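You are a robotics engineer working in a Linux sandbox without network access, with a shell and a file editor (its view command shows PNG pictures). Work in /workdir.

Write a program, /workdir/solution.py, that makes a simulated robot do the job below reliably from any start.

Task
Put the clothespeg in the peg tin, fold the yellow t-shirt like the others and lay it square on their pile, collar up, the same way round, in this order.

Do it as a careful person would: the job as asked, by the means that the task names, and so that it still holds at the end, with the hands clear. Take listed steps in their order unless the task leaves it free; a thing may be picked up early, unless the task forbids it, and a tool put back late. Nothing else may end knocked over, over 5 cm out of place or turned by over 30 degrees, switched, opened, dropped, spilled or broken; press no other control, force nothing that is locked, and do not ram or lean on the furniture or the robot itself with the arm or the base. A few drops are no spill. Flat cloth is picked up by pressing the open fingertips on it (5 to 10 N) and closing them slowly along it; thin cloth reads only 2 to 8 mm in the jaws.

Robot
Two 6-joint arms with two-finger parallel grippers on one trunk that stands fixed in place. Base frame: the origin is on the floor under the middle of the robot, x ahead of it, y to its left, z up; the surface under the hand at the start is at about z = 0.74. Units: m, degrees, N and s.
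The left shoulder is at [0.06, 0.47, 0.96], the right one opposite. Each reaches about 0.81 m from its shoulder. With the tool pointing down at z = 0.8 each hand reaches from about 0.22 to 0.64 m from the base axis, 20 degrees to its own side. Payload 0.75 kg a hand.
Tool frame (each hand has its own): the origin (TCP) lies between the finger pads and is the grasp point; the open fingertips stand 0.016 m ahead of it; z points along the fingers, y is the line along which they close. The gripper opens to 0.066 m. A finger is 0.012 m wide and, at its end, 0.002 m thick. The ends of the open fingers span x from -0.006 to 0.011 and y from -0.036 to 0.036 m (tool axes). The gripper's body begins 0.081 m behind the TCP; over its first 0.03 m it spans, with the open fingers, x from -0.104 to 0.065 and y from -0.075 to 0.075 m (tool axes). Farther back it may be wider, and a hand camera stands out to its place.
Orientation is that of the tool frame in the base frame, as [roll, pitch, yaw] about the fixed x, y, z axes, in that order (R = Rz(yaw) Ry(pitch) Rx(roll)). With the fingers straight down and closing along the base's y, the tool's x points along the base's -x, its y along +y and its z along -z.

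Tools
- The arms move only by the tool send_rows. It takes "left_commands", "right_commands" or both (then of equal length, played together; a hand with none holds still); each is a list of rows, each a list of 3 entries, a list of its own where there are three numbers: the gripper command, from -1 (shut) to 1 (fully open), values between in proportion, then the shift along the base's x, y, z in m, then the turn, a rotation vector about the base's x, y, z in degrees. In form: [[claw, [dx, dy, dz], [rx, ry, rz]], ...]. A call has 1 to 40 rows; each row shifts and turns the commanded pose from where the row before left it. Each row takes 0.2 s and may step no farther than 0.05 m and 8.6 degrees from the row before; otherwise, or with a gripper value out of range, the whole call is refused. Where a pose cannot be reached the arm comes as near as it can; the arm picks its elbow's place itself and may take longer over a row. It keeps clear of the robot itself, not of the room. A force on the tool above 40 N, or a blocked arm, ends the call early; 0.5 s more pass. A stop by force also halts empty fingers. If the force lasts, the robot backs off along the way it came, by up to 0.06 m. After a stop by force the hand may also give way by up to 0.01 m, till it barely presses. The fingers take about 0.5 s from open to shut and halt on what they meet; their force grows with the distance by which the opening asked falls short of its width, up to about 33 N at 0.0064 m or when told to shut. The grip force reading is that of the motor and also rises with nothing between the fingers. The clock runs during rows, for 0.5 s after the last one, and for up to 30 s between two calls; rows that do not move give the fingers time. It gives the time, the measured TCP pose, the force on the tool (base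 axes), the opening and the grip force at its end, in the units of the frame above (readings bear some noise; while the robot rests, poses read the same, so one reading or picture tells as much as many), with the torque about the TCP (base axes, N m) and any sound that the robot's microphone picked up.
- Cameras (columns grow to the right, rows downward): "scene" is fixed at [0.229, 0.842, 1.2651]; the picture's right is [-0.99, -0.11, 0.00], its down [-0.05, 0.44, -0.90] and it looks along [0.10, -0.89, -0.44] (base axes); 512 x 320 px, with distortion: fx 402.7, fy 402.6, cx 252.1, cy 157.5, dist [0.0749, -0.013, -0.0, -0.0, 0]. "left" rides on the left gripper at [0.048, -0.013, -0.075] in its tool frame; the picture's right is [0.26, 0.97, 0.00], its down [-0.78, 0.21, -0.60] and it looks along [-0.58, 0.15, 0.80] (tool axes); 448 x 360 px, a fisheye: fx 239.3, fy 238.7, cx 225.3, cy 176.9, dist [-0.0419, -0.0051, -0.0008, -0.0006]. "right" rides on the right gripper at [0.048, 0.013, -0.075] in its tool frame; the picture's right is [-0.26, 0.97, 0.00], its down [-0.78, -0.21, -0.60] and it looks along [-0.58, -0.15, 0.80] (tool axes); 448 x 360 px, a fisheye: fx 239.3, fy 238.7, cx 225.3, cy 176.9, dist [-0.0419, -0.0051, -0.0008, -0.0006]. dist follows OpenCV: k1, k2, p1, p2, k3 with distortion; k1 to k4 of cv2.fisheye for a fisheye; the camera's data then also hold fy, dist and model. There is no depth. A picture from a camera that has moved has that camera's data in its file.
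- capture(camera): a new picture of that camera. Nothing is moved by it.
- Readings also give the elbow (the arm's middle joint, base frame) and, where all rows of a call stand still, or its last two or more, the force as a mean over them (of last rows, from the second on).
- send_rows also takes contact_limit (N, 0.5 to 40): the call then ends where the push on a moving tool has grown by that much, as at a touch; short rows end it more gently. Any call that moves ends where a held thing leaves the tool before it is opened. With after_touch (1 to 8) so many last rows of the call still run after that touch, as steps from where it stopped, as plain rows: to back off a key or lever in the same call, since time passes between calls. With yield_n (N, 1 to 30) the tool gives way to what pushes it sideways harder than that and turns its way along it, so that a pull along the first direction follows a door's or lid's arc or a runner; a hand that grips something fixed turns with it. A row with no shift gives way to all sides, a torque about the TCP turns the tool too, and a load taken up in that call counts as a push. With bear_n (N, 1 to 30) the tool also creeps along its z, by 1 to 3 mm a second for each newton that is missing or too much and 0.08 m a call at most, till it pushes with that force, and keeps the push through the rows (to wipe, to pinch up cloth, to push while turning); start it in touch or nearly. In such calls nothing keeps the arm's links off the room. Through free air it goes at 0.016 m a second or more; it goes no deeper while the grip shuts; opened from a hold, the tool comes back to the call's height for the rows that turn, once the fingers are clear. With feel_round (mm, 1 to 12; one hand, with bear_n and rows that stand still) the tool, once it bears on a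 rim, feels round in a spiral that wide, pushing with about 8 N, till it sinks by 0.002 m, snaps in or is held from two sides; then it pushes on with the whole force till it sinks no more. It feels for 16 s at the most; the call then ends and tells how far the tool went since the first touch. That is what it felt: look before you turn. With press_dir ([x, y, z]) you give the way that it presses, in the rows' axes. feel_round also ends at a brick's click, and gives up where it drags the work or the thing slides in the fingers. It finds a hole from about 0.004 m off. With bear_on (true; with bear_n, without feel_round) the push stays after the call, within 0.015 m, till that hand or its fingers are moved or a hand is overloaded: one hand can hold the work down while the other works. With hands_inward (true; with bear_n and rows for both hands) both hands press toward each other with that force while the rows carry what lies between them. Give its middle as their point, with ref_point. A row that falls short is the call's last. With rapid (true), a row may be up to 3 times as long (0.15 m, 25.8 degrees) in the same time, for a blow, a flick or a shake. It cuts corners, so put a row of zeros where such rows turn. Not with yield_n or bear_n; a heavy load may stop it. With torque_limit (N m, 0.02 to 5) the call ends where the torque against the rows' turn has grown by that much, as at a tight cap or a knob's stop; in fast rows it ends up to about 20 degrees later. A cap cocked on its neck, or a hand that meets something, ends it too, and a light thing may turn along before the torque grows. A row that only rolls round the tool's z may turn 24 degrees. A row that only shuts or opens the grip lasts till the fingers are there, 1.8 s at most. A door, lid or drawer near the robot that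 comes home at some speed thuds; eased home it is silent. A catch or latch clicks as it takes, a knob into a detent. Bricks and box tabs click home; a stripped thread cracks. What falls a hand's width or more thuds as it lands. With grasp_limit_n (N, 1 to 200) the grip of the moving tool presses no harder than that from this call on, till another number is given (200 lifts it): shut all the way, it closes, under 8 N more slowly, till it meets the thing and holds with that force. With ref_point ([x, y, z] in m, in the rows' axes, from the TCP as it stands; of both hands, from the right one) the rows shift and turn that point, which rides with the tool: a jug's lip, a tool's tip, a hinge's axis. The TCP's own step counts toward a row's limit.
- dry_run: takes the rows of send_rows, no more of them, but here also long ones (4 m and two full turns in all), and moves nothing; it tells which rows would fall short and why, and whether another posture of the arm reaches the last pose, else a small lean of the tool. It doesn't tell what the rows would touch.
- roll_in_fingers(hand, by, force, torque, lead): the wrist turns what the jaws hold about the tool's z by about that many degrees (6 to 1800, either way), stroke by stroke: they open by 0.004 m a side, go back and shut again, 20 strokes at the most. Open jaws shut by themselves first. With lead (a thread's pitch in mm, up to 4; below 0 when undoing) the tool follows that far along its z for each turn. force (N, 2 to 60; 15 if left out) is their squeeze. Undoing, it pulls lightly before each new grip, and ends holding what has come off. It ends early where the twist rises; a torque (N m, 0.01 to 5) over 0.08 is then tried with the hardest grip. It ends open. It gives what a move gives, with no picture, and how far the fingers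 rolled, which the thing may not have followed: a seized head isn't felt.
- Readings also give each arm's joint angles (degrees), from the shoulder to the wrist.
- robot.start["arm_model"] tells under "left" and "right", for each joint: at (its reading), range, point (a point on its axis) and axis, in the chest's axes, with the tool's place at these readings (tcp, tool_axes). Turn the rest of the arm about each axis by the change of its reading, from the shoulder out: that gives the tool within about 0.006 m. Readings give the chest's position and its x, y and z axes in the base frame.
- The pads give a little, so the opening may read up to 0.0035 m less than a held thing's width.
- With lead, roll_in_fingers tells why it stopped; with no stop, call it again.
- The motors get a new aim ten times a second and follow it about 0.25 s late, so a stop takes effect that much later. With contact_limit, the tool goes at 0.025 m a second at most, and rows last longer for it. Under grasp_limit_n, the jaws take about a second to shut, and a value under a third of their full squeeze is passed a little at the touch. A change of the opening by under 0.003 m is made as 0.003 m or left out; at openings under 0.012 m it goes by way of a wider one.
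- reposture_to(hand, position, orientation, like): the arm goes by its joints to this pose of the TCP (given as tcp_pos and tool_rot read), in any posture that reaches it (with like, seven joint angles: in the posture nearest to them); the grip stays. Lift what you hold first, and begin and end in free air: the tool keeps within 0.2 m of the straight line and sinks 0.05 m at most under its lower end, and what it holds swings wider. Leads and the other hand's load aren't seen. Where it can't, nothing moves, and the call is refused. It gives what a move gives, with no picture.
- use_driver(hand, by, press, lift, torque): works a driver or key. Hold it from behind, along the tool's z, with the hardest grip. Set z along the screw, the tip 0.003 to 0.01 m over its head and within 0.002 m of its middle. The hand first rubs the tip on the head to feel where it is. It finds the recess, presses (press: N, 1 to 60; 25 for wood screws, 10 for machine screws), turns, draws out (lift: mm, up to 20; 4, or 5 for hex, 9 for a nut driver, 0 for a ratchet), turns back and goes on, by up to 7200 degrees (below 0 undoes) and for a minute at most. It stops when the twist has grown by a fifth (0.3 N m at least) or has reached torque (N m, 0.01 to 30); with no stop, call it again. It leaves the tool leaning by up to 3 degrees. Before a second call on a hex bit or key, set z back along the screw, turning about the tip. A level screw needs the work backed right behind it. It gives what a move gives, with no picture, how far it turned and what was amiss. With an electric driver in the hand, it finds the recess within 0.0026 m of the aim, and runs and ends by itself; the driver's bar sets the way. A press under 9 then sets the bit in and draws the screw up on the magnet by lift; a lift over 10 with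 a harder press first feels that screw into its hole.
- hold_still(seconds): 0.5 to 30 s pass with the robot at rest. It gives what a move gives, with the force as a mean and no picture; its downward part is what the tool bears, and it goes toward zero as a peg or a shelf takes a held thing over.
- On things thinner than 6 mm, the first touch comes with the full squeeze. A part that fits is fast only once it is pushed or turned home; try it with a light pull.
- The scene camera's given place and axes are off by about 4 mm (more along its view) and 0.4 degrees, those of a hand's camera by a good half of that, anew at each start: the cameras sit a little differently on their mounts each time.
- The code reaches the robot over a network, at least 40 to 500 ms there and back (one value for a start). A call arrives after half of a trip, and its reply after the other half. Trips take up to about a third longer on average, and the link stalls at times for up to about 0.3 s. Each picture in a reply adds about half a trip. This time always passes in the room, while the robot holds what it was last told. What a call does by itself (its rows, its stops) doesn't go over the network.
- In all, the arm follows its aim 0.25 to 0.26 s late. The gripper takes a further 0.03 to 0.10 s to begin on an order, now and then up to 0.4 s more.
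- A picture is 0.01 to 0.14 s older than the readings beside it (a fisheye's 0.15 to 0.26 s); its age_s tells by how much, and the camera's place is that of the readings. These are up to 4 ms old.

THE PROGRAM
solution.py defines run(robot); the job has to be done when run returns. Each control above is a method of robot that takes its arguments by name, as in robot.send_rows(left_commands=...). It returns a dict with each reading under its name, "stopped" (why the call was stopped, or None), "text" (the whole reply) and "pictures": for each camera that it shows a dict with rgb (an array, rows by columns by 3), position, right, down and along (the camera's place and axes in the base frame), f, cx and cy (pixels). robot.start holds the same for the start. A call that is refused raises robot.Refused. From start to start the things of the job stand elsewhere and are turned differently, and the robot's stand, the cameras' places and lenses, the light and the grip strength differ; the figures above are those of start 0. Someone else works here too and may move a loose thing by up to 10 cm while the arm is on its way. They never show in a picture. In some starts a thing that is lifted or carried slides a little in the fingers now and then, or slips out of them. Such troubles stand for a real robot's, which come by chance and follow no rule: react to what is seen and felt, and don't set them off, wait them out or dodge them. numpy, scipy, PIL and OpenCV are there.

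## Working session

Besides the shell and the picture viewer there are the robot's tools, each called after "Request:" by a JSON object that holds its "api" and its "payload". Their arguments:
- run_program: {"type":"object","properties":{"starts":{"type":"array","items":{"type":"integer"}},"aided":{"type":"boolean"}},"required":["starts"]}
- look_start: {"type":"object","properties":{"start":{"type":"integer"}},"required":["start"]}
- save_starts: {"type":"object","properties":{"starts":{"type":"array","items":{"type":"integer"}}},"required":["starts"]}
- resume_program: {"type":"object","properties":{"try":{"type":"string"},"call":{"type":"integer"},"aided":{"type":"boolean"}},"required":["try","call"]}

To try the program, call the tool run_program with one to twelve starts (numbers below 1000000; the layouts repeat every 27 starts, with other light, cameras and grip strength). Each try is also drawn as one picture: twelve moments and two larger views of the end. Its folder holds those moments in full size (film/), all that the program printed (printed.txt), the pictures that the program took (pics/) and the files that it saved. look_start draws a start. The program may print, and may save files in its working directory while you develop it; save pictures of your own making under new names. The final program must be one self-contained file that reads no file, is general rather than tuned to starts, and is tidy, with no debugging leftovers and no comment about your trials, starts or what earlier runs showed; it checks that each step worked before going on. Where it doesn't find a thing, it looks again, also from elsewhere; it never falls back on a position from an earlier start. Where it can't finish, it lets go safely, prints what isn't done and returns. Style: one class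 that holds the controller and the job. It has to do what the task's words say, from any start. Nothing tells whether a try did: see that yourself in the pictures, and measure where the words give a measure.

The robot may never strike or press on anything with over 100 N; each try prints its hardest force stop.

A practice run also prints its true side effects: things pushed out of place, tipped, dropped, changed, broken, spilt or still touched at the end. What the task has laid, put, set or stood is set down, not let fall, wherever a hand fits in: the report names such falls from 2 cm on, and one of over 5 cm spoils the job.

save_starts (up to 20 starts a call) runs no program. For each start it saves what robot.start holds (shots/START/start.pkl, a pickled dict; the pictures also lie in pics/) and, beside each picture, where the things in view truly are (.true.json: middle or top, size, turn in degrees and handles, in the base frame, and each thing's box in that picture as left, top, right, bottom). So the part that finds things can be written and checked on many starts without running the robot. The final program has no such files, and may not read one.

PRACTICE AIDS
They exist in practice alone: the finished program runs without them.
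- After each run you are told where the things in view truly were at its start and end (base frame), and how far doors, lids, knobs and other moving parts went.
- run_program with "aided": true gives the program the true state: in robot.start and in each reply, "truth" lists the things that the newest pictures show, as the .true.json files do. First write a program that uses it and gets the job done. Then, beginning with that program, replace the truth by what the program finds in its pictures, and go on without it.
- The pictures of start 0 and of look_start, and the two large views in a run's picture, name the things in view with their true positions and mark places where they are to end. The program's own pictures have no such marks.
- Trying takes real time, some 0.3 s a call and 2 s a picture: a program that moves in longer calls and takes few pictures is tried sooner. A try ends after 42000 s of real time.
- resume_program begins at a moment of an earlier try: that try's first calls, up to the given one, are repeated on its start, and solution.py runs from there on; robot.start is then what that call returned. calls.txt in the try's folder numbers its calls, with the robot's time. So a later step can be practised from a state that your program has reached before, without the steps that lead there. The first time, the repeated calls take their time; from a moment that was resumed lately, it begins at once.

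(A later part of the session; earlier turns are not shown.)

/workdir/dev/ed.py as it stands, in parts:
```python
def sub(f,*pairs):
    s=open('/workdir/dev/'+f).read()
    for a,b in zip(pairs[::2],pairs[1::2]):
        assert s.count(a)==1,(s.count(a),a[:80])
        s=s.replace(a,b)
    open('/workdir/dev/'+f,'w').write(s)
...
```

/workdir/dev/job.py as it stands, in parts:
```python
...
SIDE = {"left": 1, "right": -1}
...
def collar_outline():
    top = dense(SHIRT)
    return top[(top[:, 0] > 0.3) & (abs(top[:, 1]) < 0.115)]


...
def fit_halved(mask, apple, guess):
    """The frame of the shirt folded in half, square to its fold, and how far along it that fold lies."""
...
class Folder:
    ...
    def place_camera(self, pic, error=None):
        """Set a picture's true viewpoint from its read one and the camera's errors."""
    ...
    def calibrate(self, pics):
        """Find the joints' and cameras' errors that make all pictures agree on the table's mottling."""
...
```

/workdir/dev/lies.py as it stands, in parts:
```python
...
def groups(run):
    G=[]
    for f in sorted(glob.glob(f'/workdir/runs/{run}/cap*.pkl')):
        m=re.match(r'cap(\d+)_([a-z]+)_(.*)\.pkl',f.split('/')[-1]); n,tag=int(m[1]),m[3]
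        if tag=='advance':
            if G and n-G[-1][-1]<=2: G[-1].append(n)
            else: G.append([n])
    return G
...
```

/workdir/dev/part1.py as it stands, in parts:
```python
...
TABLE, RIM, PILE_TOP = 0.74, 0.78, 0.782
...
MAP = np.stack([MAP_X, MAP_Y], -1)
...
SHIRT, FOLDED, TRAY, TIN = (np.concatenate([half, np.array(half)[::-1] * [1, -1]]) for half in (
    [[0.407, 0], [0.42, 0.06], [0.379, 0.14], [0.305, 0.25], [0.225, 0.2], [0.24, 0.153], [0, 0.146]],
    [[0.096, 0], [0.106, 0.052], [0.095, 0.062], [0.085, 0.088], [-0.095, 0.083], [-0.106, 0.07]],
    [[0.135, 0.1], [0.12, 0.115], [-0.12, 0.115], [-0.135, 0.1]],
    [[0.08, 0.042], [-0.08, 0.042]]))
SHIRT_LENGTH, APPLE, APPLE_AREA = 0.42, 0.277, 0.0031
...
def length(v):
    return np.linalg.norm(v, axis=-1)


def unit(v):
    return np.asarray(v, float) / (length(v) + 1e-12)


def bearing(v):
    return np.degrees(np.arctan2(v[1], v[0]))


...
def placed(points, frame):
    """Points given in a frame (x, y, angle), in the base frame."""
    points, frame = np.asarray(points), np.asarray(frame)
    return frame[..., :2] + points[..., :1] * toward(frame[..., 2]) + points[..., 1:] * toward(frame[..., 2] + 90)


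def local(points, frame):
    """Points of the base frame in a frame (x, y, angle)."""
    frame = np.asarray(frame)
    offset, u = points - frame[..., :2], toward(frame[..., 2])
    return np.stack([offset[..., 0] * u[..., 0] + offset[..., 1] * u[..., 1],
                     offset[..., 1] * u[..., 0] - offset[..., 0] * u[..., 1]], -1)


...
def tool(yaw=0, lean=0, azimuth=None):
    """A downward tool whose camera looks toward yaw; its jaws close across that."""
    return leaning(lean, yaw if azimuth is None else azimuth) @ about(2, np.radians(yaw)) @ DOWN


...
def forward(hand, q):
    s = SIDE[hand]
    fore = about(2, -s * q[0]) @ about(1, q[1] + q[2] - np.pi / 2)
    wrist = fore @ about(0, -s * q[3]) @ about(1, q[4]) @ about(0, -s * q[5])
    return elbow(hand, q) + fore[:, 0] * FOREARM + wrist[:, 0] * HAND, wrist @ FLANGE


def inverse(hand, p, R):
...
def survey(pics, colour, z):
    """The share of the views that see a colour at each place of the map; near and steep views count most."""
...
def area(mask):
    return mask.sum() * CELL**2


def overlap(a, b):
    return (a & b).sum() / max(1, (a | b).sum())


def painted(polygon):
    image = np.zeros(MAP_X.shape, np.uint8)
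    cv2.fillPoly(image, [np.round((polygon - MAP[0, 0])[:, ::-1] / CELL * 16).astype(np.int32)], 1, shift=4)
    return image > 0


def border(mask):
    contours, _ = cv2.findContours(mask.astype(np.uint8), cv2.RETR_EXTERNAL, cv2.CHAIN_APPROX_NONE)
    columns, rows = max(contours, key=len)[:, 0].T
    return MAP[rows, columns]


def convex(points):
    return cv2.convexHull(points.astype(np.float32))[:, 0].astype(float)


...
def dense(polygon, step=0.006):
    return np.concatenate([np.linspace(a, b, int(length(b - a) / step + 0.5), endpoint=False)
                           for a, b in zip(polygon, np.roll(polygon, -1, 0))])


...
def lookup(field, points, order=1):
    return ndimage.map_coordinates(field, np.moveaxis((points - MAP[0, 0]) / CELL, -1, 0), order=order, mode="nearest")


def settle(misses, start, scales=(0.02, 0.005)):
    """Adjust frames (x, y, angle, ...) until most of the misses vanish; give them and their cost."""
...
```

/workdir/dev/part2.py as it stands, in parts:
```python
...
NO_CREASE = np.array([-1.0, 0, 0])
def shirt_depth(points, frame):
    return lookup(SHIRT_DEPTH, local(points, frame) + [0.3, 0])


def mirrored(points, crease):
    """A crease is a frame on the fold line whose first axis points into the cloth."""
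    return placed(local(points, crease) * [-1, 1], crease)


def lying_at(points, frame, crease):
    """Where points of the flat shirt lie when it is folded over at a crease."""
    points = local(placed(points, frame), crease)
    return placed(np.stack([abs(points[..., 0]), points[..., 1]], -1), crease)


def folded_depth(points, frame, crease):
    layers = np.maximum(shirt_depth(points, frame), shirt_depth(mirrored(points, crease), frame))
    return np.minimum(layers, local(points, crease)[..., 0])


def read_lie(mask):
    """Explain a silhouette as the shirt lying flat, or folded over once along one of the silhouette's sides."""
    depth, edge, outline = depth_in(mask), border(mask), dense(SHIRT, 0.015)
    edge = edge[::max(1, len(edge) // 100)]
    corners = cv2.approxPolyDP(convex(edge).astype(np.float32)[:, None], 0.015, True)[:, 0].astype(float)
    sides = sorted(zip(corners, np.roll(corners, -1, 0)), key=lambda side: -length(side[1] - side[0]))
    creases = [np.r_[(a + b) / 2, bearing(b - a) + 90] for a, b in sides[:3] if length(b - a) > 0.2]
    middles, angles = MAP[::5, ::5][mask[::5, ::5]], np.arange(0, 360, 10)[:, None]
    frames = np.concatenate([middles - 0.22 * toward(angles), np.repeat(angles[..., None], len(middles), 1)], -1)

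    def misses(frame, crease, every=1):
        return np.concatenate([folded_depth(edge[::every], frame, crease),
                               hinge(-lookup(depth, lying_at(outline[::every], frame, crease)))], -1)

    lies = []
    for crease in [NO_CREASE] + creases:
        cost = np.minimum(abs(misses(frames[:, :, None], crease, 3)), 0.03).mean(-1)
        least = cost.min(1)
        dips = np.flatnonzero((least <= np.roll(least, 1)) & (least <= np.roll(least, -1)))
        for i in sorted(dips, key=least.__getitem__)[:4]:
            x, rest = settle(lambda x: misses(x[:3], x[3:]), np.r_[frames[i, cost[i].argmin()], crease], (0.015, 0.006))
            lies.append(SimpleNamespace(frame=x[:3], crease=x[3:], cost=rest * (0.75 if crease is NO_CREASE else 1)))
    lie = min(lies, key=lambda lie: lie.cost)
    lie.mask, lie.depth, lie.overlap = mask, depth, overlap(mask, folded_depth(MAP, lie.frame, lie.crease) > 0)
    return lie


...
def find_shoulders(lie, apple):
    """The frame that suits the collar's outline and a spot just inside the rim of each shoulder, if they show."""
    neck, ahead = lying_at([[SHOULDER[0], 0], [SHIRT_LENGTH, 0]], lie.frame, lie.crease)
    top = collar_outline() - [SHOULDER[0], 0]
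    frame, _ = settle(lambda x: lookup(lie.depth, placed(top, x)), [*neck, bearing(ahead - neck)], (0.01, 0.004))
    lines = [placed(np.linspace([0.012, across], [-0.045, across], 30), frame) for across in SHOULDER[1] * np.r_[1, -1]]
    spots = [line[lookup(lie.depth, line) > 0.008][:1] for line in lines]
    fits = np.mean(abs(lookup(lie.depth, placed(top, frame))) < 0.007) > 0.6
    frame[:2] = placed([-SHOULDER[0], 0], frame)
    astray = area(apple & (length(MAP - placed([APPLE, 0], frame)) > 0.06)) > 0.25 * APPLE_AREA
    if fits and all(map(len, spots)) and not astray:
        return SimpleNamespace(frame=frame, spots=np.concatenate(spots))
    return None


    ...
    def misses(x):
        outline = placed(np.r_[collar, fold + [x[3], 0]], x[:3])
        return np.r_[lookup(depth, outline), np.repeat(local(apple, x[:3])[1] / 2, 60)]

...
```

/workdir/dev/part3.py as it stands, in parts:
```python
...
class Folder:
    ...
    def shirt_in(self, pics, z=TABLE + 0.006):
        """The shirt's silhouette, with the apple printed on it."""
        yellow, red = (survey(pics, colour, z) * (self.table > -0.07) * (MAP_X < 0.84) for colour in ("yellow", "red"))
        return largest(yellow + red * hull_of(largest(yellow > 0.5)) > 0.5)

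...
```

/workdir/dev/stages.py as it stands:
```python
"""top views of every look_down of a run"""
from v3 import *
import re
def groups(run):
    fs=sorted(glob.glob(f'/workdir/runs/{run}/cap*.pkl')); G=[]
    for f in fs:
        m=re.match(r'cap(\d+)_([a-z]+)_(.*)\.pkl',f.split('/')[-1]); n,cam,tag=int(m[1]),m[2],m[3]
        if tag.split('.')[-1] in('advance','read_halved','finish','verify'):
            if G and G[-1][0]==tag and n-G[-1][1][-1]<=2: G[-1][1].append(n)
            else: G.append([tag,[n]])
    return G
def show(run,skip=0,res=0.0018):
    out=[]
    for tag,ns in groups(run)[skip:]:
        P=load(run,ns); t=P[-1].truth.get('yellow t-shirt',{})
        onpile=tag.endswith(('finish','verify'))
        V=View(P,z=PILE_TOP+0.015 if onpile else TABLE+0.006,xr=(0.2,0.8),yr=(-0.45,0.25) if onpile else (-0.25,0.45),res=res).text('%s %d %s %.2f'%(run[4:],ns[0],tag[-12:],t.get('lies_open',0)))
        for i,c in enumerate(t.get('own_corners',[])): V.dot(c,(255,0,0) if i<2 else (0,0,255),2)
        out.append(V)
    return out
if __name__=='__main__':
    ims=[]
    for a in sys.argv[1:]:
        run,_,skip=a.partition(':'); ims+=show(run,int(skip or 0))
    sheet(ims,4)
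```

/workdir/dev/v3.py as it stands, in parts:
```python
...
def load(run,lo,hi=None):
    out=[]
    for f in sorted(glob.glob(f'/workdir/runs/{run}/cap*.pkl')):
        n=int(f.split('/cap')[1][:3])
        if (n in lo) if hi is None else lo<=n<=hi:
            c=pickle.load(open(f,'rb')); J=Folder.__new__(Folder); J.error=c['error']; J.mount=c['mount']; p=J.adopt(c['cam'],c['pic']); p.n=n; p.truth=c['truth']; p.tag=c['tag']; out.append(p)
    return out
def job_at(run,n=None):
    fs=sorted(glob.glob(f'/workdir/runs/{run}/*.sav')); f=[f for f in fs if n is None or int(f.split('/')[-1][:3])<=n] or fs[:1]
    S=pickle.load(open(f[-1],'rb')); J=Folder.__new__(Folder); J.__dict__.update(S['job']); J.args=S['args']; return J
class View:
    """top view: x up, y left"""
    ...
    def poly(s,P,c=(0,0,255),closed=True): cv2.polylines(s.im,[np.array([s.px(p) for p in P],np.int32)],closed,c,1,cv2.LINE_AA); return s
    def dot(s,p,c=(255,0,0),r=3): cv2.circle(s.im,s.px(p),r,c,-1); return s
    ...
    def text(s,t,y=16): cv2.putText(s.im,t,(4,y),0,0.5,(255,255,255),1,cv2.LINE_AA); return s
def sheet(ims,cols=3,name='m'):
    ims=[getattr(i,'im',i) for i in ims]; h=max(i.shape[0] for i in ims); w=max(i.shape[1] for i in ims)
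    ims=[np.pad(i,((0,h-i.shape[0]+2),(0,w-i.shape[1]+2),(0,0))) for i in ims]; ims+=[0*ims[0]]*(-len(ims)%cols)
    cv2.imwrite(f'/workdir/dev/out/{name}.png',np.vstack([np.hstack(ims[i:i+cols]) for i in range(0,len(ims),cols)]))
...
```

```bash
cd /workdir/dev; for r in ../runs/02[36]_start*; do echo -n "$(basename $r): "; grep -h "= read_halved" $r/log.txt | sed -E 's/.*frame=\[([^]]*)\] fold=([0-9.]*).*/\2 (\1)/' | awk 'NR%2==1' | tr '\n' ' '; echo; done; awk '/^#28[1-9] /' ../runs/026_start29/log.txt | cut -c1-200; echo; awk '/^#15[2-9] /' ../runs/026_start47/log.txt | cut -c1-200; echo;  awk '/^#20[2-9] |^#21[0-2] /' ../runs/026_start38/log.txt | cut -c1-200; grep -B3 -A12 "> take_halved" ../runs/026_start38/log.txt | grep -v "^#" | cut -c1-250
```

```text
023_start30: 0.196 (0.459, -0.183, 87.801) 
023_start35: 
023_start40: 
023_start41: 
023_start49: 0.201 (0.422, -0.189, 85.629) 
023_start53: 0.201 (0.444, -0.183, 89.886) 
026_start123: 0.198 (0.441, 0.359, -89.613) 
026_start29: 
026_start33: 0.208 (0.493, 0.359, -96.385) 
026_start38: 0.186 (0.463, -0.174, 89.225) 
026_start47: 0.199 (0.444, -0.184, 89.473) 
026_start57: 0.212 (0.471, 0.362, -92.369) 
026_start62: 0.192 (0.504, -0.177, 86.585) 
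026_start67: 0.191 (0.446, -0.18, 90.019) 
026_start68: 0.204 (0.463, 0.362, -92.403) 0.190 (0.443, 0.349, -91.146) 
026_start76: 0.193 (0.432, -0.181, 87.816) 
#281 halve.pinch [417.8 s,17 rows,real 20/8814]  | l [0.327,0.157,0.801] e[-3,1,4] lean 1 F[0,1,1] w35.9 | r [0.336,-0.097,0.801] e[-1,-2,8] lean 2 F[-1,2,1] w36.1
#282 halve.pinch [420.1 s,6 rows,real 49/8863]  | l [0.328,0.158,0.748] e[4,-1,14] lean 1 F[-2,5,21] w5.5 | r [0.335,-0.097,0.743] e[0,-2,13] lean 2 F[-2,-6,10] w4.4
#283 halve.pinch [421.4 s,1 rows,real 32/8895]  | l [0.328,0.158,0.793] e[-6,5,-9] lean 3 F[0,-1,-2] w2.4 | r [0.335,-0.097,0.788] e[-5,-8,-6] lean 3 F[2,2,-3] w2.2
#284 halve.hoist [426.3 s,20 rows,real 110/9005]  | l [0.569,0.173,1.182] e[4,-5,-21] lean 41 F[6,-4,4] w2.4 | r [0.315,0.157,1.178] e[2,4,-4] lean 61 F[1,3,2] w2.2
#285 advance.halve [427.5 s,2 rows,real 23/9028]  | l [0.571,0.217,1.156] e[1,-3,-14] lean 31 F[-2,1,-4] w2.4 | r [0.315,0.201,1.148] e[4,2,-6] lean 68 F[-2,-8,-4] w2.2
#286 advance.halve [430.2 s,10 rows,real 53/9081]  | l [0.571,0.015,0.99] e[-5,1,-12] lean 38 F[-7,6,-2] w2.4 | r [0.32,0.01,0.994] e[-1,3,5] lean 3 F[0,1,2] w2.2
#287 advance.halve [431.0 s,1 rows,real 15/9096]  | l [0.57,-0.003,0.984] e[-3,0,-5] lean 42 F[0,0,2] w2.4 | r [0.32,-0.009,0.971] e[1,1,-9] lean 1 F[4,6,1] w2.2
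#288 advance.halve [433.6 s,9 rows,real 47/9144]  | l [0.58,0.197,0.78] e[-8,2,-6] lean 0 F[-6,3,1] w2.4 | r [0.316,0.188,0.777] e[-2,-9,-6] lean 37 F[-3,-8,2] w2.2
#289 advance.halve [435.0 s,3 rows,real 26/9170]  | l [0.58,0.197,0.86] e[-9,3,-23] lean 2 F[5,-3,-1] w30.4 | r [0.316,0.188,0.857] e[-2,-10,-28] lean 36 F[0,1,-2] w30.1

#152 halve.pinch [269.0 s,17 rows,real 23/4393]  | l [0.34,0.169,0.801] e[3,-1,3] lean 2 F[1,-1,2] w35.8 | r [0.343,-0.085,0.801] e[0,-1,3] lean 2 F[0,1,2] w36.1
#153 halve.pinch [271.4 s,5 rows,real 61/4454]  | l [0.335,0.172,0.749] e[6,-1,9] lean 2 F[0,3,14] w4.2 | r [0.341,-0.086,0.748] e[2,1,10] lean 1 F[-3,-4,11] w2.2
#154 halve.pinch [273.0 s,1 rows,real 57/4511]  | l [0.335,0.172,0.794] e[-2,3,-8] lean 3 F[1,-3,-3] w2.2 | r [0.341,-0.086,0.793] e[-3,-6,-10] lean 3 F[2,3,-3] w2.2
#155 halve.hoist [278.1 s,20 rows,real 146/4658]  | l [0.569,0.173,1.182] e[8,-4,-19] lean 41 F[3,-2,1] w2.2 | r [0.315,0.157,1.178] e[4,3,-13] lean 61 F[-3,-7,-4] w2.2
#156 advance.halve [279.4 s,2 rows,real 36/4693]  | l [0.571,0.217,1.156] e[6,-5,-12] lean 32 F[3,-2,3] w2.2 | r [0.315,0.201,1.148] e[7,0,-7] lean 69 F[0,-1,0] w2.2
#157 advance.halve [282.4 s,10 rows,real 88/4782]  | l [0.571,0.015,0.99] e[-1,0,-11] lean 39 F[-6,6,-2] w2.2 | r [0.32,0.01,0.994] e[0,3,0] lean 2 F[0,0,0] w2.2
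#158 advance.halve [283.5 s,1 rows,real 35/4816]  | l [0.57,-0.003,0.983] e[2,1,-10] lean 42 F[-4,4,0] w2.2 | r [0.32,-0.009,0.976] e[1,1,-13] lean 1 F[4,8,1] w2.2
#159 advance.halve [286.3 s,9 rows,real 85/4901]  | l [0.58,0.197,0.78] e[-4,0,-6] lean 1 F[-7,3,0] w2.2 | r [0.316,0.188,0.777] e[1,-9,-9] lean 37 F[-4,-9,3] w2.2

#202 take_halved.pinch [318.6 s,17 rows,real 15/5186]  | l [0.383,0.192,0.801] e[2,1,6] lean 11 F[1,-1,2] w60.1 | r [0.383,0.037,0.801] e[3,-1,1] lean 2 F[0,0,1] w60.1
#203 take_halved.pinch [320.4 s,5 rows,real 50/5236]  | l [0.379,0.193,0.746] e[4,-4,16] lean 12 F[-6,2,22] w6.9 | r [0.378,0.035,0.747] e[5,2,12] lean 3 F[-1,-1,11] w5.5
#204 take_halved.pinch [321.4 s,1 rows,real 40/5276]  | l [0.379,0.193,0.791] e[-3,3,-8] lean 11 F[1,-1,-4] w5.3 | r [0.378,0.035,0.792] e[-5,-5,-17] lean 1 F[1,2,-2] w5.3
#205 take_halved.hoist [324.5 s,9 rows,real 122/5398]  | l [0.423,0.192,1.148] e[3,-3,-1] lean 3 F[-5,3,-4] w5.3 | r [0.419,0.025,1.144] e[1,7,-18] lean 38 F[-2,-2,-2] w5.2
#206 drape.hoist [327.9 s,12 rows,real 132/5531]  | l [0.321,-0.153,1.146] e[5,-2,-8] lean 54 F[-3,8,-4] w5.3 | r [0.407,-0.304,1.153] e[5,7,-3] lean 1 F[5,3,2] w5.1
#207 finish.drape [330.3 s,8 rows,real 98/5629]  | l [0.444,-0.088,0.981] e[3,1,-7] lean 35 F[-6,8,-2] w5.3 | r [0.529,-0.235,0.984] e[-2,0,-1] lean 1 F[-6,-3,-3] w5.1
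#208 finish.drape [331.3 s,1 rows,real 46/5675]  | l [0.462,-0.078,0.966] e[4,2,-6] lean 34 F[-5,7,-2] w5.3 | r [0.546,-0.225,0.963] e[-1,-1,-2] lean 1 F[-7,-2,-2] w5.1
#209 finish.drape [333.5 s,7 rows,real 129/5804]  | l [0.331,-0.155,0.822] e[4,6,-8] lean 26 F[-3,8,1] w5.5 | r [0.413,-0.301,0.824] e[-3,5,-2] lean 1 F[4,3,-2] w5.1
#210 finish.drape [335.8 s,3 rows,real 137/5940]  | l [0.331,-0.155,0.902] e[3,5,-30] lean 27 F[1,-1,-2] w30.4 | r [0.413,-0.301,0.904] e[-4,-1,-7] lean 1 F[0,0,-2] w30.2
#211 advance.finish [339.1 s,13 rows,real 19/5959]  | l [0.34,0.42,1.04] e[4,-1,-4] lean 2 F[0,0,-2] w66.0
#212 verify.find_pile [341.9 s,11 rows,real 8/5967]  | r [0.374,-0.205,1.06] e[1,-1,2] lean 1 F[-4,-3,-2] w66.0
     = find_pile pics2 (cpu 0.3)
      true folded green t-shirt [0.417,-0.184,0.771] 29.0
      true folded blue t-shirt [0.421,-0.179,0.75] 23.0
   > take_halved [90]
    > read_halved [90]
     = read_halved <frame=[0.467, -0.174, 89.825] fold=0.186 mask=arr(220, 400) top=left> (cpu 0.7)
      true folded green t-shirt [0.417,-0.184,0.771] 29.0
      true folded blue t-shirt [0.421,-0.179,0.75] 23.0
    > pinch [{left:[0.383, 0.189] right:[0.383, 0.038]} {left:-90.175 right:-90.175} 0.060 1]
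    > hoist [{left:[0.423, 0.192, 1.132] right:[0.423, 0.035, 1.132]}]
```

```bash
cd /workdir/dev; for r in ../runs/02[136]_start* ../runs/019* ../runs/018*; do grep -h "take_halved.hoist \[" $r/log.txt | grep -o " w[0-9.]*" | tr '\n' ' '; echo $(basename $r); done | grep w; cat ed.py; cat mk.sh; cat fake.py | head -60; cat t_lie.py
```

```text
 w5.8  w5.0 023_start30
 w6.2  w6.4 023_start49
 w6.2  w7.4 023_start53
 w6.8  w6.4 026_start123
 w6.5  w6.7 026_start33
 w5.3  w5.2 026_start38
 w4.8  w5.0 026_start47
 w6.7  w7.0 026_start57
 w6.7  w7.0 026_start62
 w6.5  w6.3 026_start67
 w6.8  w7.1  w6.1  w6.5 026_start68
 w7.0  w5.1 026_start76
def sub(f,*pairs):
    s=open('/workdir/dev/'+f).read()
    for a,b in zip(pairs[::2],pairs[1::2]):
        assert s.count(a)==1,(s.count(a),a[:80])
        s=s.replace(a,b)
    open('/workdir/dev/'+f,'w').write(s)
def between(f,a,b,new):
    s=open('/workdir/dev/'+f).read(); assert s.count(a)==1,a; i=s.index(a); j=s.index(b,i+1)
    open('/workdir/dev/'+f,'w').write(s[:i]+new+s[j:])
#!/bin/bash
cd /workdir/dev; cat part1.py part2.py $(ls part3.py 2>/dev/null) > job.py
"""A kinematic stand-in: follows rows exactly; checks row limits and notes joint extremes."""
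import sys,pickle,json; sys.path.insert(0,'/workdir/dev')
from job import *
class Refused(Exception): pass
class Fake:
    Refused=Refused
    def __init__(s,k=0):
        s.start=pickle.load(open(f'/workdir/shots/{k}/start.pkl','rb')); s.state=dict(s.start)
        s.q={h:np.radians(np.delete(s.start[h+'_joint angles'],2)) for h in SIDE}; s.pose={h:forward(h,s.q[h]) for h in SIDE}; s.rows=0; s.notes=[]; s.things=[]
    def balls(s,h):
        p,R=s.pose[h]; return np.r_[np.c_[HAND_BALLS[:,:3]@R.T+p,HAND_BALLS[:,3]],np.c_[np.linspace(p-R[:,2]*HAND,elbow(h,s.q[h]),8),np.full(8,0.033)]]
    def send_rows(s,**kw):
        n=len(next(iter(kw.values()))); assert n<=40; s.rows+=n+2.5
        for i in range(n):
            for h in SIDE:
                if h+'_commands' not in kw: continue
                g,d,r=kw[h+'_commands'][i]; assert length(np.array(d))<=0.05 and length(np.array(r))<=8.6 and abs(g)<=1,(g,d,r)
                p,R=s.pose[h]; s.pose[h]=p,R=p+d,Rotation.from_rotvec(r,degrees=True).as_matrix()@R
                q=inverse(h,p,R); jump=np.degrees(abs(q-s.q[h])).max(); s.q[h]=q; q=np.degrees(q)
                if strain(h,p,R)>0.004: s.notes.append('%s strain %.3f'%(h,strain(h,p,R)))
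                if jump>35: s.notes.append('%s jump %.0f'%(h,jump))
                if q[4]<12: s.notes.append('%s q5 %.0f'%(h,q[4]))
                if abs(q[5])>175: s.notes.append('%s q6 %.0f'%(h,q[5]))
                if abs(q[3])>120: s.notes.append('%s q4 %.0f'%(h,q[3]))
                s.state[h+'_joint angles']=np.insert(q,2,0).tolist(); s.state[h+'_gripper_width']=max(0.004,(g+1)*0.033)
            a,b=s.balls('left'),s.balls('right'); gap=np.min(length(a[:,None,:3]-b[:,:3])-a[:,None,3]-b[:,3])
            if gap<0.005: s.notes.append('gap %.3f'%gap)
            for h,B in zip(SIDE,(a,b)):
                for box in (STAND,*s.things):
                    d=min(distance_to(box,B[2:])-B[2:,3])
                    if d<0.003: s.notes.append('%s box%.2f %.3f'%(h,box.top,d))
                if min(B[2:,2]-B[2:,3])<TABLE+0.003: s.notes.append('%s table'%h)
        s.state.update(stopped=None,text=''); return dict(s.state)
    def capture(s,camera): return dict(pictures={camera:s.start['pictures'][camera]})
from lies import *
for run in sys.argv[1:]:
    G=groups(run); J=job_at(run,G[0][0]); print(run)
    for ns in G[1:]:
        P=load(run,ns); m=J.shirt_in(P)
        if area(m)<0.01: continue
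        ap=m&(survey(P,'red',TABLE+0.006)>0.5); lie=read_lie(m); b=find_shoulders(lie,ap&False); t=P[-1].truth.get('yellow t-shirt',{})
        if b: print('  ',ns[0],'ov %.2f'%lie.overlap,'apple %.2f'%(area(ap)/APPLE_AREA),(local(MAP[ap].mean(0),b.frame)-[APPLE,0]).round(3) if ap.any() else '', 'neck',(local(np.array(t['neck'][:2]),b.frame)-[0.407,0]).round(3) if t else '', 'share %.2f'%np.mean(abs(lookup(lie.depth, placed(collar_outline(), b.frame))) < 0.007))
```

```bash
cd /workdir/dev; cp part1.py out/part1_v3.py; cp part2.py out/part2_v3.py; cp part3.py out/part3_v3.py; cat > e1.py <<'EOF'
from ed import *
sub('part2.py','def read_lie(mask):','def read_lie(mask, apple):',
'''            x, rest = settle(lambda x: misses(x[:3], x[3:]), np.r_[frames[i, cost[i].argmin()], crease], (0.015, 0.006))
            lies.append(SimpleNamespace(frame=x[:3], crease=x[3:], cost=rest * (0.75 if crease is NO_CREASE else 1)))
    lie = min(lies, key=lambda lie: lie.cost)
    lie.mask, lie.depth, lie.overlap = mask, depth, overlap(mask, folded_depth(MAP, lie.frame, lie.crease) > 0)
    return lie
''','''            start = np.r_[frames[i, cost[i].argmin()], crease]
            x, rest = settle(lambda x: misses(x[:3], x[3:]), start, (0.015, 0.006))
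            rest *= (0.75 if crease is NO_CREASE else 1) * (2 if astray(apple, lying_at([APPLE, 0], x[:3], x[3:])) else 1)
            lies.append(SimpleNamespace(frame=x[:3], crease=x[3:], cost=rest, mask=mask, depth=depth))
    lie = min(lies, key=lambda lie: lie.cost)
    lie.overlap = overlap(mask, folded_depth(MAP, lie.frame, lie.crease) > 0)
    return lie


def grip_at(mask, corner):
    """The spot at which to pinch a corner of the cloth, and the bearing that leads inward from it."""
    inward = unit(MAP[mask & (length(MAP - corner) < 0.05)].mean(0) - corner)
    return corner + 0.018 * inward, bearing(inward)


def diagonals(lie):
    """Each sleeve's tip with the opposite corner of the hem, where both lie bare; the one to the left comes first."""
    corners = convex(border(lie.mask))
    for side in (1, -1):
        ends = np.array([[0.29, 0.24 * side], [0, -0.146 * side]])
        flat, lying = placed(ends, lie.frame), lying_at(ends, lie.frame, lie.crease)
        doubled = shirt_depth(mirrored(flat, lie.crease), lie.frame) > -0.01
        seen = corners[length(corners - lying[:, None]).argmin(1)]
        if length(seen - lying).max() < 0.045 and not any(doubled & (abs(local(flat, lie.crease)[:, 0]) > 0.03)):
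            yield seen[np.argsort(-seen[:, 1])]
''',
'''def read_lie(mask, apple):''','''def astray(apple, place):
    return area(apple & (length(MAP - place) > 0.06)) > 0.08 * APPLE_AREA + 0.2 * area(apple)


def read_lie(mask, apple):''',
'''    astray = area(apple & (length(MAP - placed([APPLE, 0], frame)) > 0.06)) > 0.25 * APPLE_AREA
    if fits and all(map(len, spots)) and not astray:''','''    if fits and all(map(len, spots)) and not astray(apple, placed([APPLE, 0], frame)):''')
EOF
python e1.py; ./mk.sh; cat > t_diag.py <<'EOF'
from lies import *
ims=[]
for run in sys.argv[1:]:
    G=groups(run); J=job_at(run,G[0][0])
    for ns in G[1:]:
        P=load(run,ns); m=J.shirt_in(P)
        if area(m)<0.03: continue
        ap=m&(survey(P,'red',TABLE+0.006)>0.5); lie=read_lie(m,ap); t=P[-1].truth.get('yellow t-shirt',{})
        if lie.overlap<0.75 or find_shoulders(lie,ap): continue
        V=View(P,z=TABLE+0.006,xr=(0.28,0.74),yr=(-0.26,0.38),res=0.0024).text('%s %d ov%.2f'%(run[4:],ns[0],lie.overlap))
        V.im=(V.im/1.15).astype(np.uint8)
        V.poly(lying_at(dense(SHIRT,0.02),lie.frame,lie.crease),(0,0,255))
        for i,c in enumerate(t.get('own_corners',[])): V.dot(c,(255,0,0) if i<2 else (0,0,255),2)
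        if 'neck' in t: V.dot(t['neck'],(0,0,0),2)
        for pair in diagonals(lie): V.poly([grip_at(m,c)[0] for c in pair],(255,255,255),False)
        ims.append(V)
sheet(ims,5)
EOF
python t_diag.py $(cd ../runs; ls -d 026_* 023_*) && echo ok
```

```text
ok
```

View /workdir/dev/out/m.png

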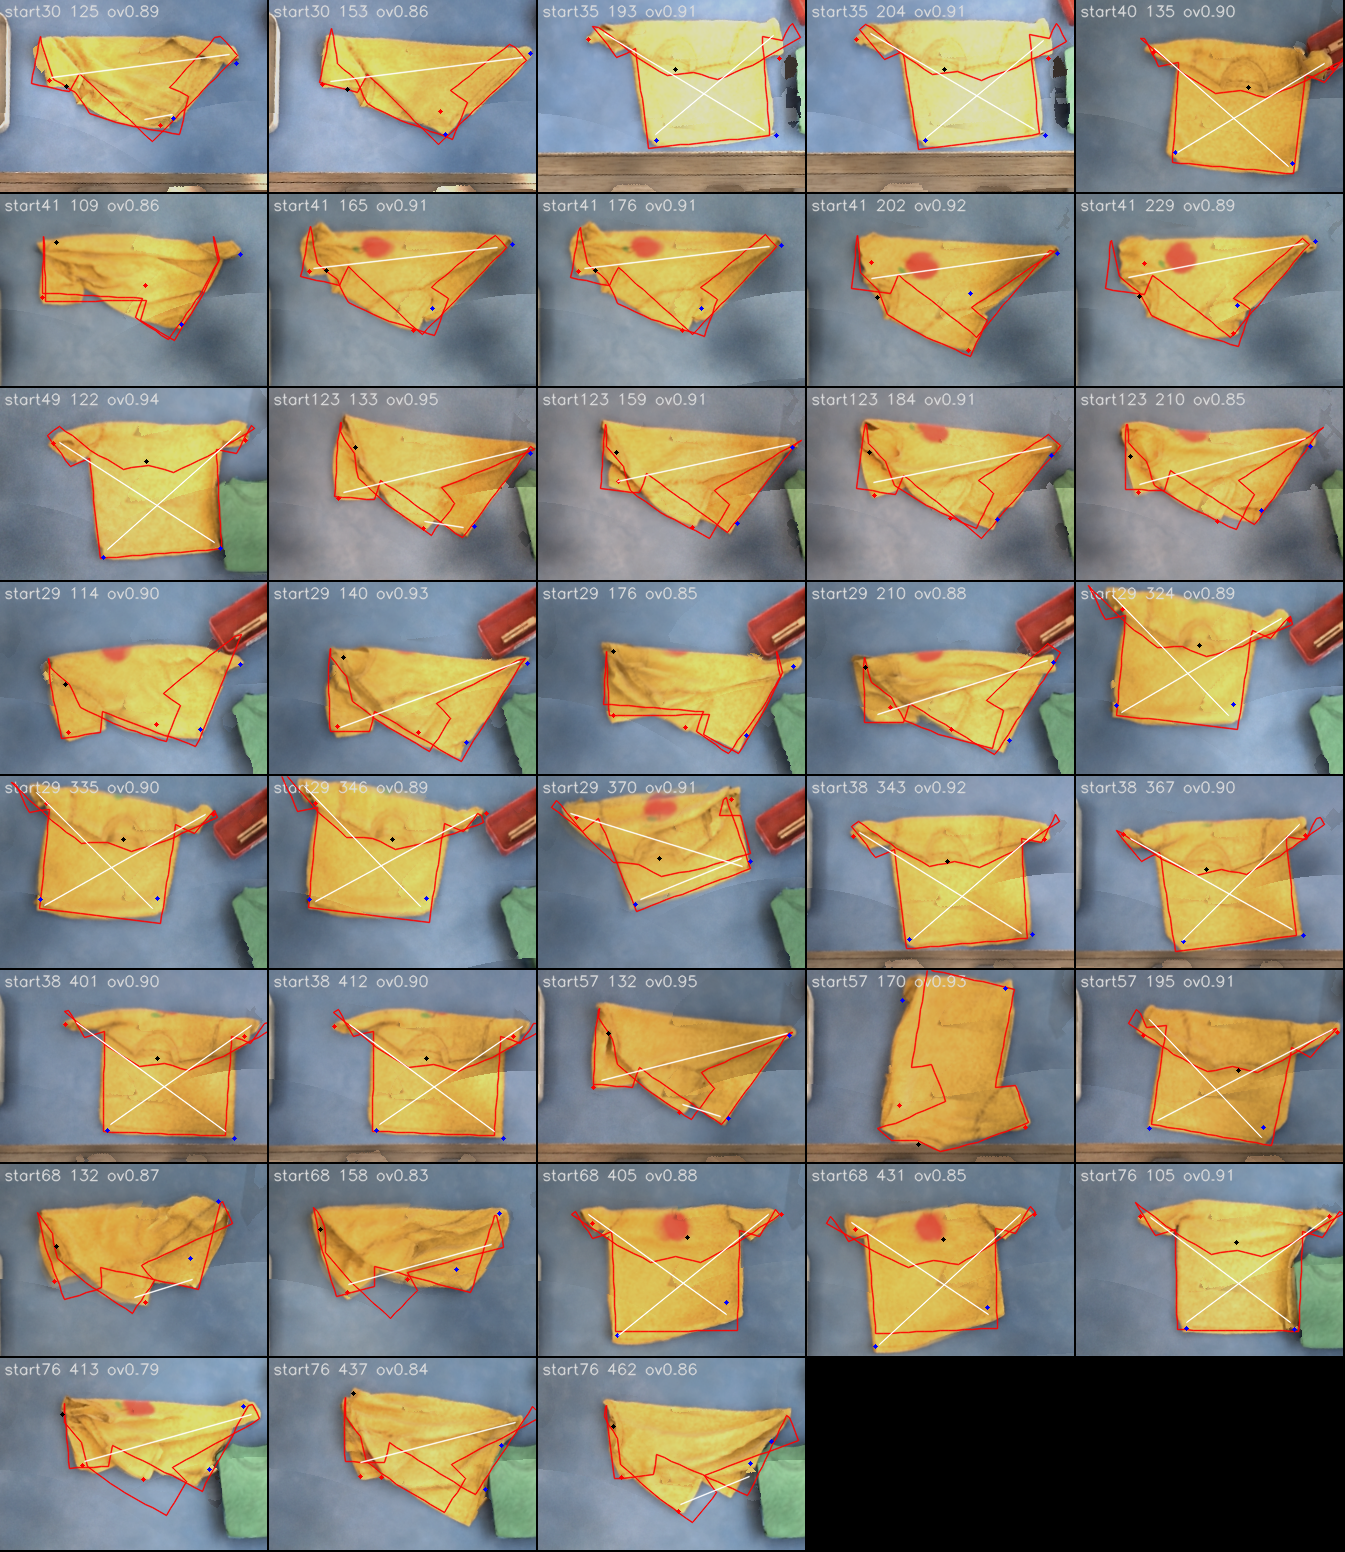

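```bash
cd /workdir/dev; cat > q.py <<'EOF'
from v3 import *
from stages import groups
for run in sys.argv[1:]:
    G=groups(run); J=job_at(run,200)
    for i,(tag,ns) in enumerate(G):
        if tag.endswith('finish.read_halved'):
            P=load(run,G[i-1][1]); m=J.shirt_in(P); ap=m&(survey(P,'red',TABLE+0.006)>0.5); lie=read_lie(m,ap); sh=find_shoulders(lie,ap); t=P[-1].truth.get('yellow t-shirt',{})
            if not sh: print(run,'no'); continue
            a,c=np.moveaxis(local(MAP,sh.frame),-1,0); body=painted(placed(SHIRT,sh.frame)); band=abs(c)<0.15
            top=placed(collar_outline(),sh.frame); d=lookup(lie.depth,top)
            low=m&(a>0.06)&(a<0.18)
            P2=load(run,ns); m2=J.shirt_in(P2,TABLE+0.01); ap2=m2&(survey(P2,'red',TABLE+0.012)>0.5); ang=90 if ap.any() else -90; fr,fold=fit_halved(m2,MAP[ap2].mean(0),ang)
            print(run,ns[0],'up' if ap.any() else 'DOWN','true %.2f ov %.2f flat %.2f band %.2f toprms %.1f lowshift %.0f lowwidth %.0f'%(t.get('lies_open',0),lie.overlap,overlap(m,body),overlap(m&band,body&band),1000*np.sqrt(np.mean(d**2)),1000*c[low].mean(),area(low)/0.12*1000),'spots',(local(sh.spots,sh.frame)[:,0]*1000).round(),'| apple along',(local(MAP[ap2].mean(0),fr)*1000).round(),'fold %.3f'%fold)
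EOF
python q.py $(cd ../runs; ls -d 026_* 023_*)
```

```text
023_start30 213 up true 0.82 ov 0.91 flat 0.81 band 0.88 toprms 2.6 lowshift 30 lowwidth 280 spots [370. 372.] | apple along [275.   1.] fold 0.196
023_start49 182 up true 0.89 ov 0.94 flat 0.87 band 0.95 toprms 1.7 lowshift 14 lowwidth 305 spots [376. 382.] | apple along [275.   1.] fold 0.200
023_start53 150 up true 0.91 ov 0.92 flat 0.87 band 0.94 toprms 2.0 lowshift 17 lowwidth 303 spots [376. 380.] | apple along [278.   2.] fold 0.201
026_start123 266 DOWN true 0.86 ov 0.93 flat 0.90 band 0.95 toprms 2.4 lowshift 2 lowwidth 302 spots [374. 380.] | apple along [278.   1.] fold 0.198
026_start29 291 up true 0.88 ov 0.93 flat 0.90 band 0.95 toprms 2.0 lowshift 15 lowwidth 299 spots [380. 372.] | apple along [259.  -0.] fold 0.175
026_start33 165 DOWN true 0.87 ov 0.94 flat 0.90 band 0.96 toprms 3.1 lowshift -1 lowwidth 293 spots [370. 372.] | apple along [289.  -0.] fold 0.208
026_start38 144 up true 0.80 ov 0.85 flat 0.77 band 0.87 toprms 3.2 lowshift 31 lowwidth 290 spots [365. 370.] | apple along [269.   2.] fold 0.186
026_start47 162 up true 0.88 ov 0.94 flat 0.88 band 0.94 toprms 2.1 lowshift 17 lowwidth 300 spots [372. 378.] | apple along [279.   2.] fold 0.199
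026_start57 251 DOWN true 0.77 ov 0.88 flat 0.81 band 0.86 toprms 3.9 lowshift 4 lowwidth 273 spots [347. 372.] | apple along [305.   0.] fold 0.212
026_start62 136 up true 0.76 ov 0.91 flat 0.78 band 0.80 toprms 3.1 lowshift 19 lowwidth 270 spots [374. 372.] | apple along [279.  -0.] fold 0.192
026_start67 170 up true 0.90 ov 0.93 flat 0.89 band 0.95 toprms 1.9 lowshift 17 lowwidth 298 spots [378. 376.] | apple along [277.   1.] fold 0.191
026_start68 213 DOWN true 0.88 ov 0.90 flat 0.87 band 0.96 toprms 5.5 lowshift -4 lowwidth 308 spots [374. 390.] | apple along [272.   1.] fold 0.204
026_start68 487 DOWN true 0.90 ov 0.94 flat 0.87 band 0.96 toprms 5.2 lowshift -18 lowwidth 317 spots [372. 382.] | apple along [262.   0.] fold 0.190
026_start76 161 up true 0.87 ov 0.93 flat 0.84 band 0.91 toprms 1.9 lowshift 29 lowwidth 301 spots [378. 374.] | apple along [284.   0.] fold 0.193
```

```bash
cd /workdir/dev; cat > q.py <<'EOF'
from v3 import *
from stages import groups
for run in sys.argv[1:]:
    G=groups(run); J=job_at(run,200)
    for i,(tag,ns) in enumerate(G):
        if tag.endswith('finish.read_halved'):
            P=load(run,ns); out=[]; m2=J.shirt_in(P,TABLE+0.01); c=MAP[m2&(survey(P,'red',TABLE+0.012)>0.5)].mean(0)
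            for p in P:
                a=m2&(survey([p],'red',TABLE+0.012)>0.5); out.append('%s %.2f %s'%(p.name[0],area(a)/APPLE_AREA,((MAP[a].mean(0)-c)*1000).round().astype(int) if a.any() else ''))
            print(run,ns[0],' | '.join(out))
EOF
python q.py $(cd ../runs; ls -d 026_* 023_*); cat offs.py | head -30
```

```text
023_start30 213 l 1.10 [-1  2] | r 0.60 [-8 -9] | l 1.22 [2 0] | r 1.08 [ 0 -1] | s 0.76 [2 3]
023_start49 182 l 0.98 [-4  3] | r 0.86 [-6 -8] | l 1.17 [1 1] | r 0.95 [ 5 -1] | s 0.81 [  0 -19]
023_start53 150 l 0.87 [-4  4] | r 0.99 [-4 -1] | l 1.05 [0 2] | r 1.14 [ 0 -2] | s 1.04 [0 5]
026_start123 266 l 0.88 [-7  9] | r 0.38 [ -9 -14] | l 1.09 [2 1] | r 1.07 [ 1 -3] | s 0.77 [ 4 -3]
026_start29 291 l 0.95 [-14  14] | r 0.86 [-11  -9] | l 1.11 [10  4] | r 1.20 [ 2 -2] | s 0.17 [-13   6]
026_start33 165 l 0.53 [-1 22] | r 0.58 [ -7 -12] | l 1.00 [5 2] | r 1.08 [-1 -2] | s 0.55 [3 9]
026_start38 144 l 1.03 [-1  4] | r 0.01 [ 17 -25] | l 1.06 [0 0] | r 1.17 [ 0 -1] | s 0.77 [3 9]
026_start47 162 l 1.06 [-2  3] | r 0.47 [-19  -5] | l 1.18 [1 1] | r 1.21 [-1 -2] | s 0.23 [12  9]
026_start57 251 l 0.24 [-1 18] | r 0.95 [-1 -3] | l 1.02 [7 2] | r 1.02 [-1 -1] | s 0.35 [4 9]
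026_start62 136 l 0.94 [-6  4] | r 0.28 [ 12 -12] | l 1.09 [ 1 -2] | r 1.05 [3 1] | s 0.86 [1 7]
026_start67 170 l 1.09 [-5  0] | r 0.35 [-19  -3] | l 1.10 [ 1 -3] | r 0.91 [ 1 -1] | s 0.63 [ 2 -2]
026_start68 213 l 0.98 [-2  1] | r 0.47 [-8 -9] | l 1.08 [ 1 -6] | r 1.08 [-1  3] | s 0.85 [1 1]
026_start68 487 l 0.98 [-4  6] | r 0.45 [-16  -2] | l 1.01 [ 0 -3] | r 1.05 [1 1] | s 0.87 [1 4]
026_start76 161 l 1.05 [-2  3] | r 0.42 [-21  -4] | l 1.19 [1 0] | r 1.11 [ 0 -3] | s 0.89 [4 3]
import sys,re,glob,ast
import numpy as np
for f in sorted(glob.glob(f'/workdir/runs/{sys.argv[1]}*/log.txt')):
    T={}
    for l in open(f):
        m=re.match(r'#(\d+) (\S*) ',l)
        if not m: continue
        for h,p,e in re.findall(r'\| ([lr]) (\[.*?\]) e(\[.*?\])',l):
            T.setdefault((m[2],h),[]).append(ast.literal_eval(e))
    print(f.split('/')[3])
    for tag in sys.argv[2:]:
        print('   %-16s'%tag,*[(h,np.mean(T[tag,h],0).round().astype(int).tolist(),len(T[tag,h])) for h in 'lr' if (tag,h) in T])
```

```bash
cd /workdir/dev; for r in 29 33 57 47; do grep -A1 "= calibrate" ../runs/026_start$r/log.txt | cut -c1-200; done; ls ../runs/026_start29/cap0[0-8]* | xargs -n1 basename | tr '\n' ' '; cat t_stock.py
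```

```text
  = calibrate True (cpu 10.2)
   errors [-0.5 -0.7  0.2 -0.2  2.3  1.9] [ 0.2  0.   0.5 -0.2  0.9  1.4]
  = calibrate True (cpu 9.7)
   errors [ 0.9  0.   0.3 -3.4 -0.  -0.8] [ 1.5  0.1  0.  -3.4 -0.6 -3.1]
  = calibrate True (cpu 9.4)
   errors [-1.1 -0.3  0.3  2.  -1.9  0.4] [ 1.2  0.6 -0.7 -4.3 -0.2  2.5]
  = calibrate True (cpu 8.6)
   errors [-0.3 -0.1 -0.1  0.2  2.2 -0.1] [ 0.6  0.2 -0.  -1.4  1.8 -2.6]
cap002_left_take_stock.pkl cap003_right_take_stock.pkl cap005_left_take_stock.pkl cap006_right_take_stock.pkl cap008_left_take_stock.pkl cap009_right_take_stock.pkl cap011_left_take_stock.pkl cap012_right_take_stock.pkl cap014_left_take_stock.pkl cap015_right_take_stock.pkl cap016_scene_take_stock.pkl cap018_right_stow_peg.pkl cap020_right_stow_peg.pkl cap022_left_stow_peg.grasp_peg.pkl cap029_left_stow_peg.pkl cap030_right_stow_peg.pkl cap032_left_stow_peg.pkl cap033_right_stow_peg.pkl cap034_scene_stow_peg.pkl cap036_right_stow_peg.pkl cap038_right_stow_peg.pkl cap040_right_stow_peg.grasp_peg.pkl cap047_right_stow_peg.pkl cap049_right_stow_peg.pkl cap051_right_make_room.find_pile.pkl cap053_right_make_room.find_pile.pkl cap056_left_make_room.shift_tray.pkl cap058_left_make_room.shift_tray.pkl cap065_left_make_room.shift_tray.pkl cap067_left_make_room.shift_tray.pkl cap074_left_make_room.shift_tray.pkl cap076_left_make_room.shift_tray.pkl cap078_left_advance.pkl cap079_right_advance.pkl cap081_left_advance.pkl cap082_right_advance.pkl cap083_scene_advance.pkl cap085_left_advance.pkl cap087_left_advance.pkl """replay take_stock on saved pictures; optional gain/cast"""
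from v3 import *
import re,job
def stock(run,gain=(1,1,1)):
    k=int(run.split('start')[1]); f=f'/workdir/shots/{k}/start.pkl'
    caps=[pickle.load(open(f,'rb')) for f in sorted(glob.glob(f'/workdir/runs/{run}/cap*_take_stock.pkl'))][:11]
    J=Folder.__new__(Folder); J.error={"left": np.zeros(12), "right": np.zeros(12), "scene": np.zeros(6)}; J.mount=caps[0]['mount']; J.aim={}; J.loaded=False; J.things={}
    J.robot=SimpleNamespace(start=dict(pictures={})); n=[0]
    def look(shift):
        n[0]+=1; assert n[0]==1,'second look'
        return [J.adopt(c['cam'],dict(c['pic'],rgb=np.clip(c['pic']['rgb']*np.array(gain),0,255).astype(np.uint8))) for c in caps]
    J.look_round=look; T=caps[-1]['truth']
    try: pics=J.take_stock()
    except AssertionError as e: print(run,gain,e); return
    peg=J.peg_in(pics); out=[]; stock.last=(J,pics,peg)
    for name,key in (('tin','tin'),('pile','green'),('tray','tray')):
        t=[v for n_,v in T.items() if key in n_]
        if t: t=t[0]; out.append('%s %.0f/%.0f'%(name,1000*length(J.things[name].frame[:2]-t.get('centre',t.get('top'))[:2]),wrap(J.things[name].frame[2]-t['yaw'],90)))
    t=T.get('clothespeg')
    print(run,gain,*out,'peg',None if peg is None else '%.0f/%.0f'%(1000*length(peg[:2]-t['centre'][:2]),wrap(peg[2]-t['yaw'],180)) if t else peg,'edge %.3f'%J.edge,np.degrees(J.error['right'][:6]).round(1),flush=True)
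for run in sys.argv[1:] if __name__=="__main__" else []:
    for gain in ((1,1,1),(1.35,1.2,1.05)): stock(run,gain)
```

```bash
cd /workdir/dev; cat > q.py <<'EOF'
from v3 import *
from stages import groups
def spread(J,run,ns):
    P=[J.place_camera(p) for p in load(run,ns)]; m2=J.shirt_in(P,TABLE+0.01); c=MAP[m2&(survey(P,'red',TABLE+0.012)>0.5)].mean(0); out=[]
    for p in P:
        a=m2&(survey([p],'red',TABLE+0.012)>0.5); out.append('%s %.2f %s'%(p.name[0],area(a)/APPLE_AREA,((MAP[a].mean(0)-c)*1000).round().astype(int) if a.any() else ''))
    return ' | '.join(out)
for run in sys.argv[1:]:
    G=groups(run); J=job_at(run,200); J.aim={}; e0=dict(J.error)
    H=[ns for tag,ns in G if tag.endswith('finish.read_halved')][0]
    print(run,spread(J,run,H))
    base=load(run,0,16); first=load(run,G[0][1])
    for name,pics in (('base',base),('base+down',base+first)):
        t=time.time(); ok=J.calibrate([J.place_camera(p) for p in pics]); print(name,ok,'%.0f s'%(time.time()-t),*[np.r_[np.degrees(J.error[h][:6]),J.error[h][6:9]*1000].round(1) for h in SIDE]); print('    ',spread(J,run,H))
        for h in SIDE:
            p=np.array([0.45,0.08+0.12*SIDE[h],0.756]); q=inverse(h,p,tool(0)); print('     ',h,((forward(h,q+J.error[h][:6])[0]-forward(h,q+e0[h][:6])[0])*1000).round(1),end='')
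        print()
EOF
python q.py 026_start29 026_start33
```

```text
026_start29 l 0.95 [-14  14] | r 0.86 [-11  -9] | l 1.11 [10  4] | r 1.20 [ 2 -2] | s 0.17 [-13   6]
base True 5 s [-0.4 -1.   0.1 -0.4  2.7  2.4  3.9  1.6 -6.6] [-0.  -0.2  0.4 -0.1  1.2  1.1  4.3  1.1 -4.3]
     l 0.98 [-14  16] | r 0.88 [-10  -9] | l 1.11 [10  4] | r 1.20 [ 2 -1] | s 0.16 [-12   9]
      left [ 0.1 -0.6  2.5]      right [ 1.9 -1.2  2.7]
base+down True 14 s [-0.7 -1.1 -0.3 -0.6  3.2  2.5  4.5  1.  -6. ] [ 0.3  0.7 -0.9 -0.1  1.7  1.7  5.1  1.5 -6.2]
     l 0.98 [-11  16] | r 0.87 [-10 -10] | l 1.13 [12  3] | r 1.22 [ 1 -2] | s 0.14 [-14  10]
      left [2.5 1.1 5.3]      right [0.1 2.3 0.2]
026_start33 l 0.53 [-1 22] | r 0.58 [ -7 -12] | l 1.00 [5 2] | r 1.08 [-1 -2] | s 0.55 [3 9]
base True 6 s [ 0.8 -0.1  0.6 -3.5 -0.1 -0.8  1.7 -1.4 -4.8] [ 1.4  0.1 -0.1 -3.3 -0.4 -3.1  1.9  2.3 -1.9]
     l 0.54 [ 0 23] | r 0.59 [ -7 -12] | l 1.01 [6 3] | r 1.08 [-1 -2] | s 0.55 [ 5 10]
      left [-0.1  1.1  0.5]      right [ 0.5 -0.1  0.4]
base+down True 17 s [ 1.   0.2 -0.4 -3.5  0.7 -0.4  1.9 -1.8 -5.9] [ 1.3  0.1 -0.2 -3.3 -0.5 -3.2  1.8  2.3 -1.5]
     l 0.53 [-2 23] | r 0.59 [ -7 -12] | l 0.99 [3 2] | r 1.06 [-1 -1] | s 0.55 [4 9]
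      left [ 1.  -1.4  1.2]      right [ 1.3 -0.6  0.6]
```

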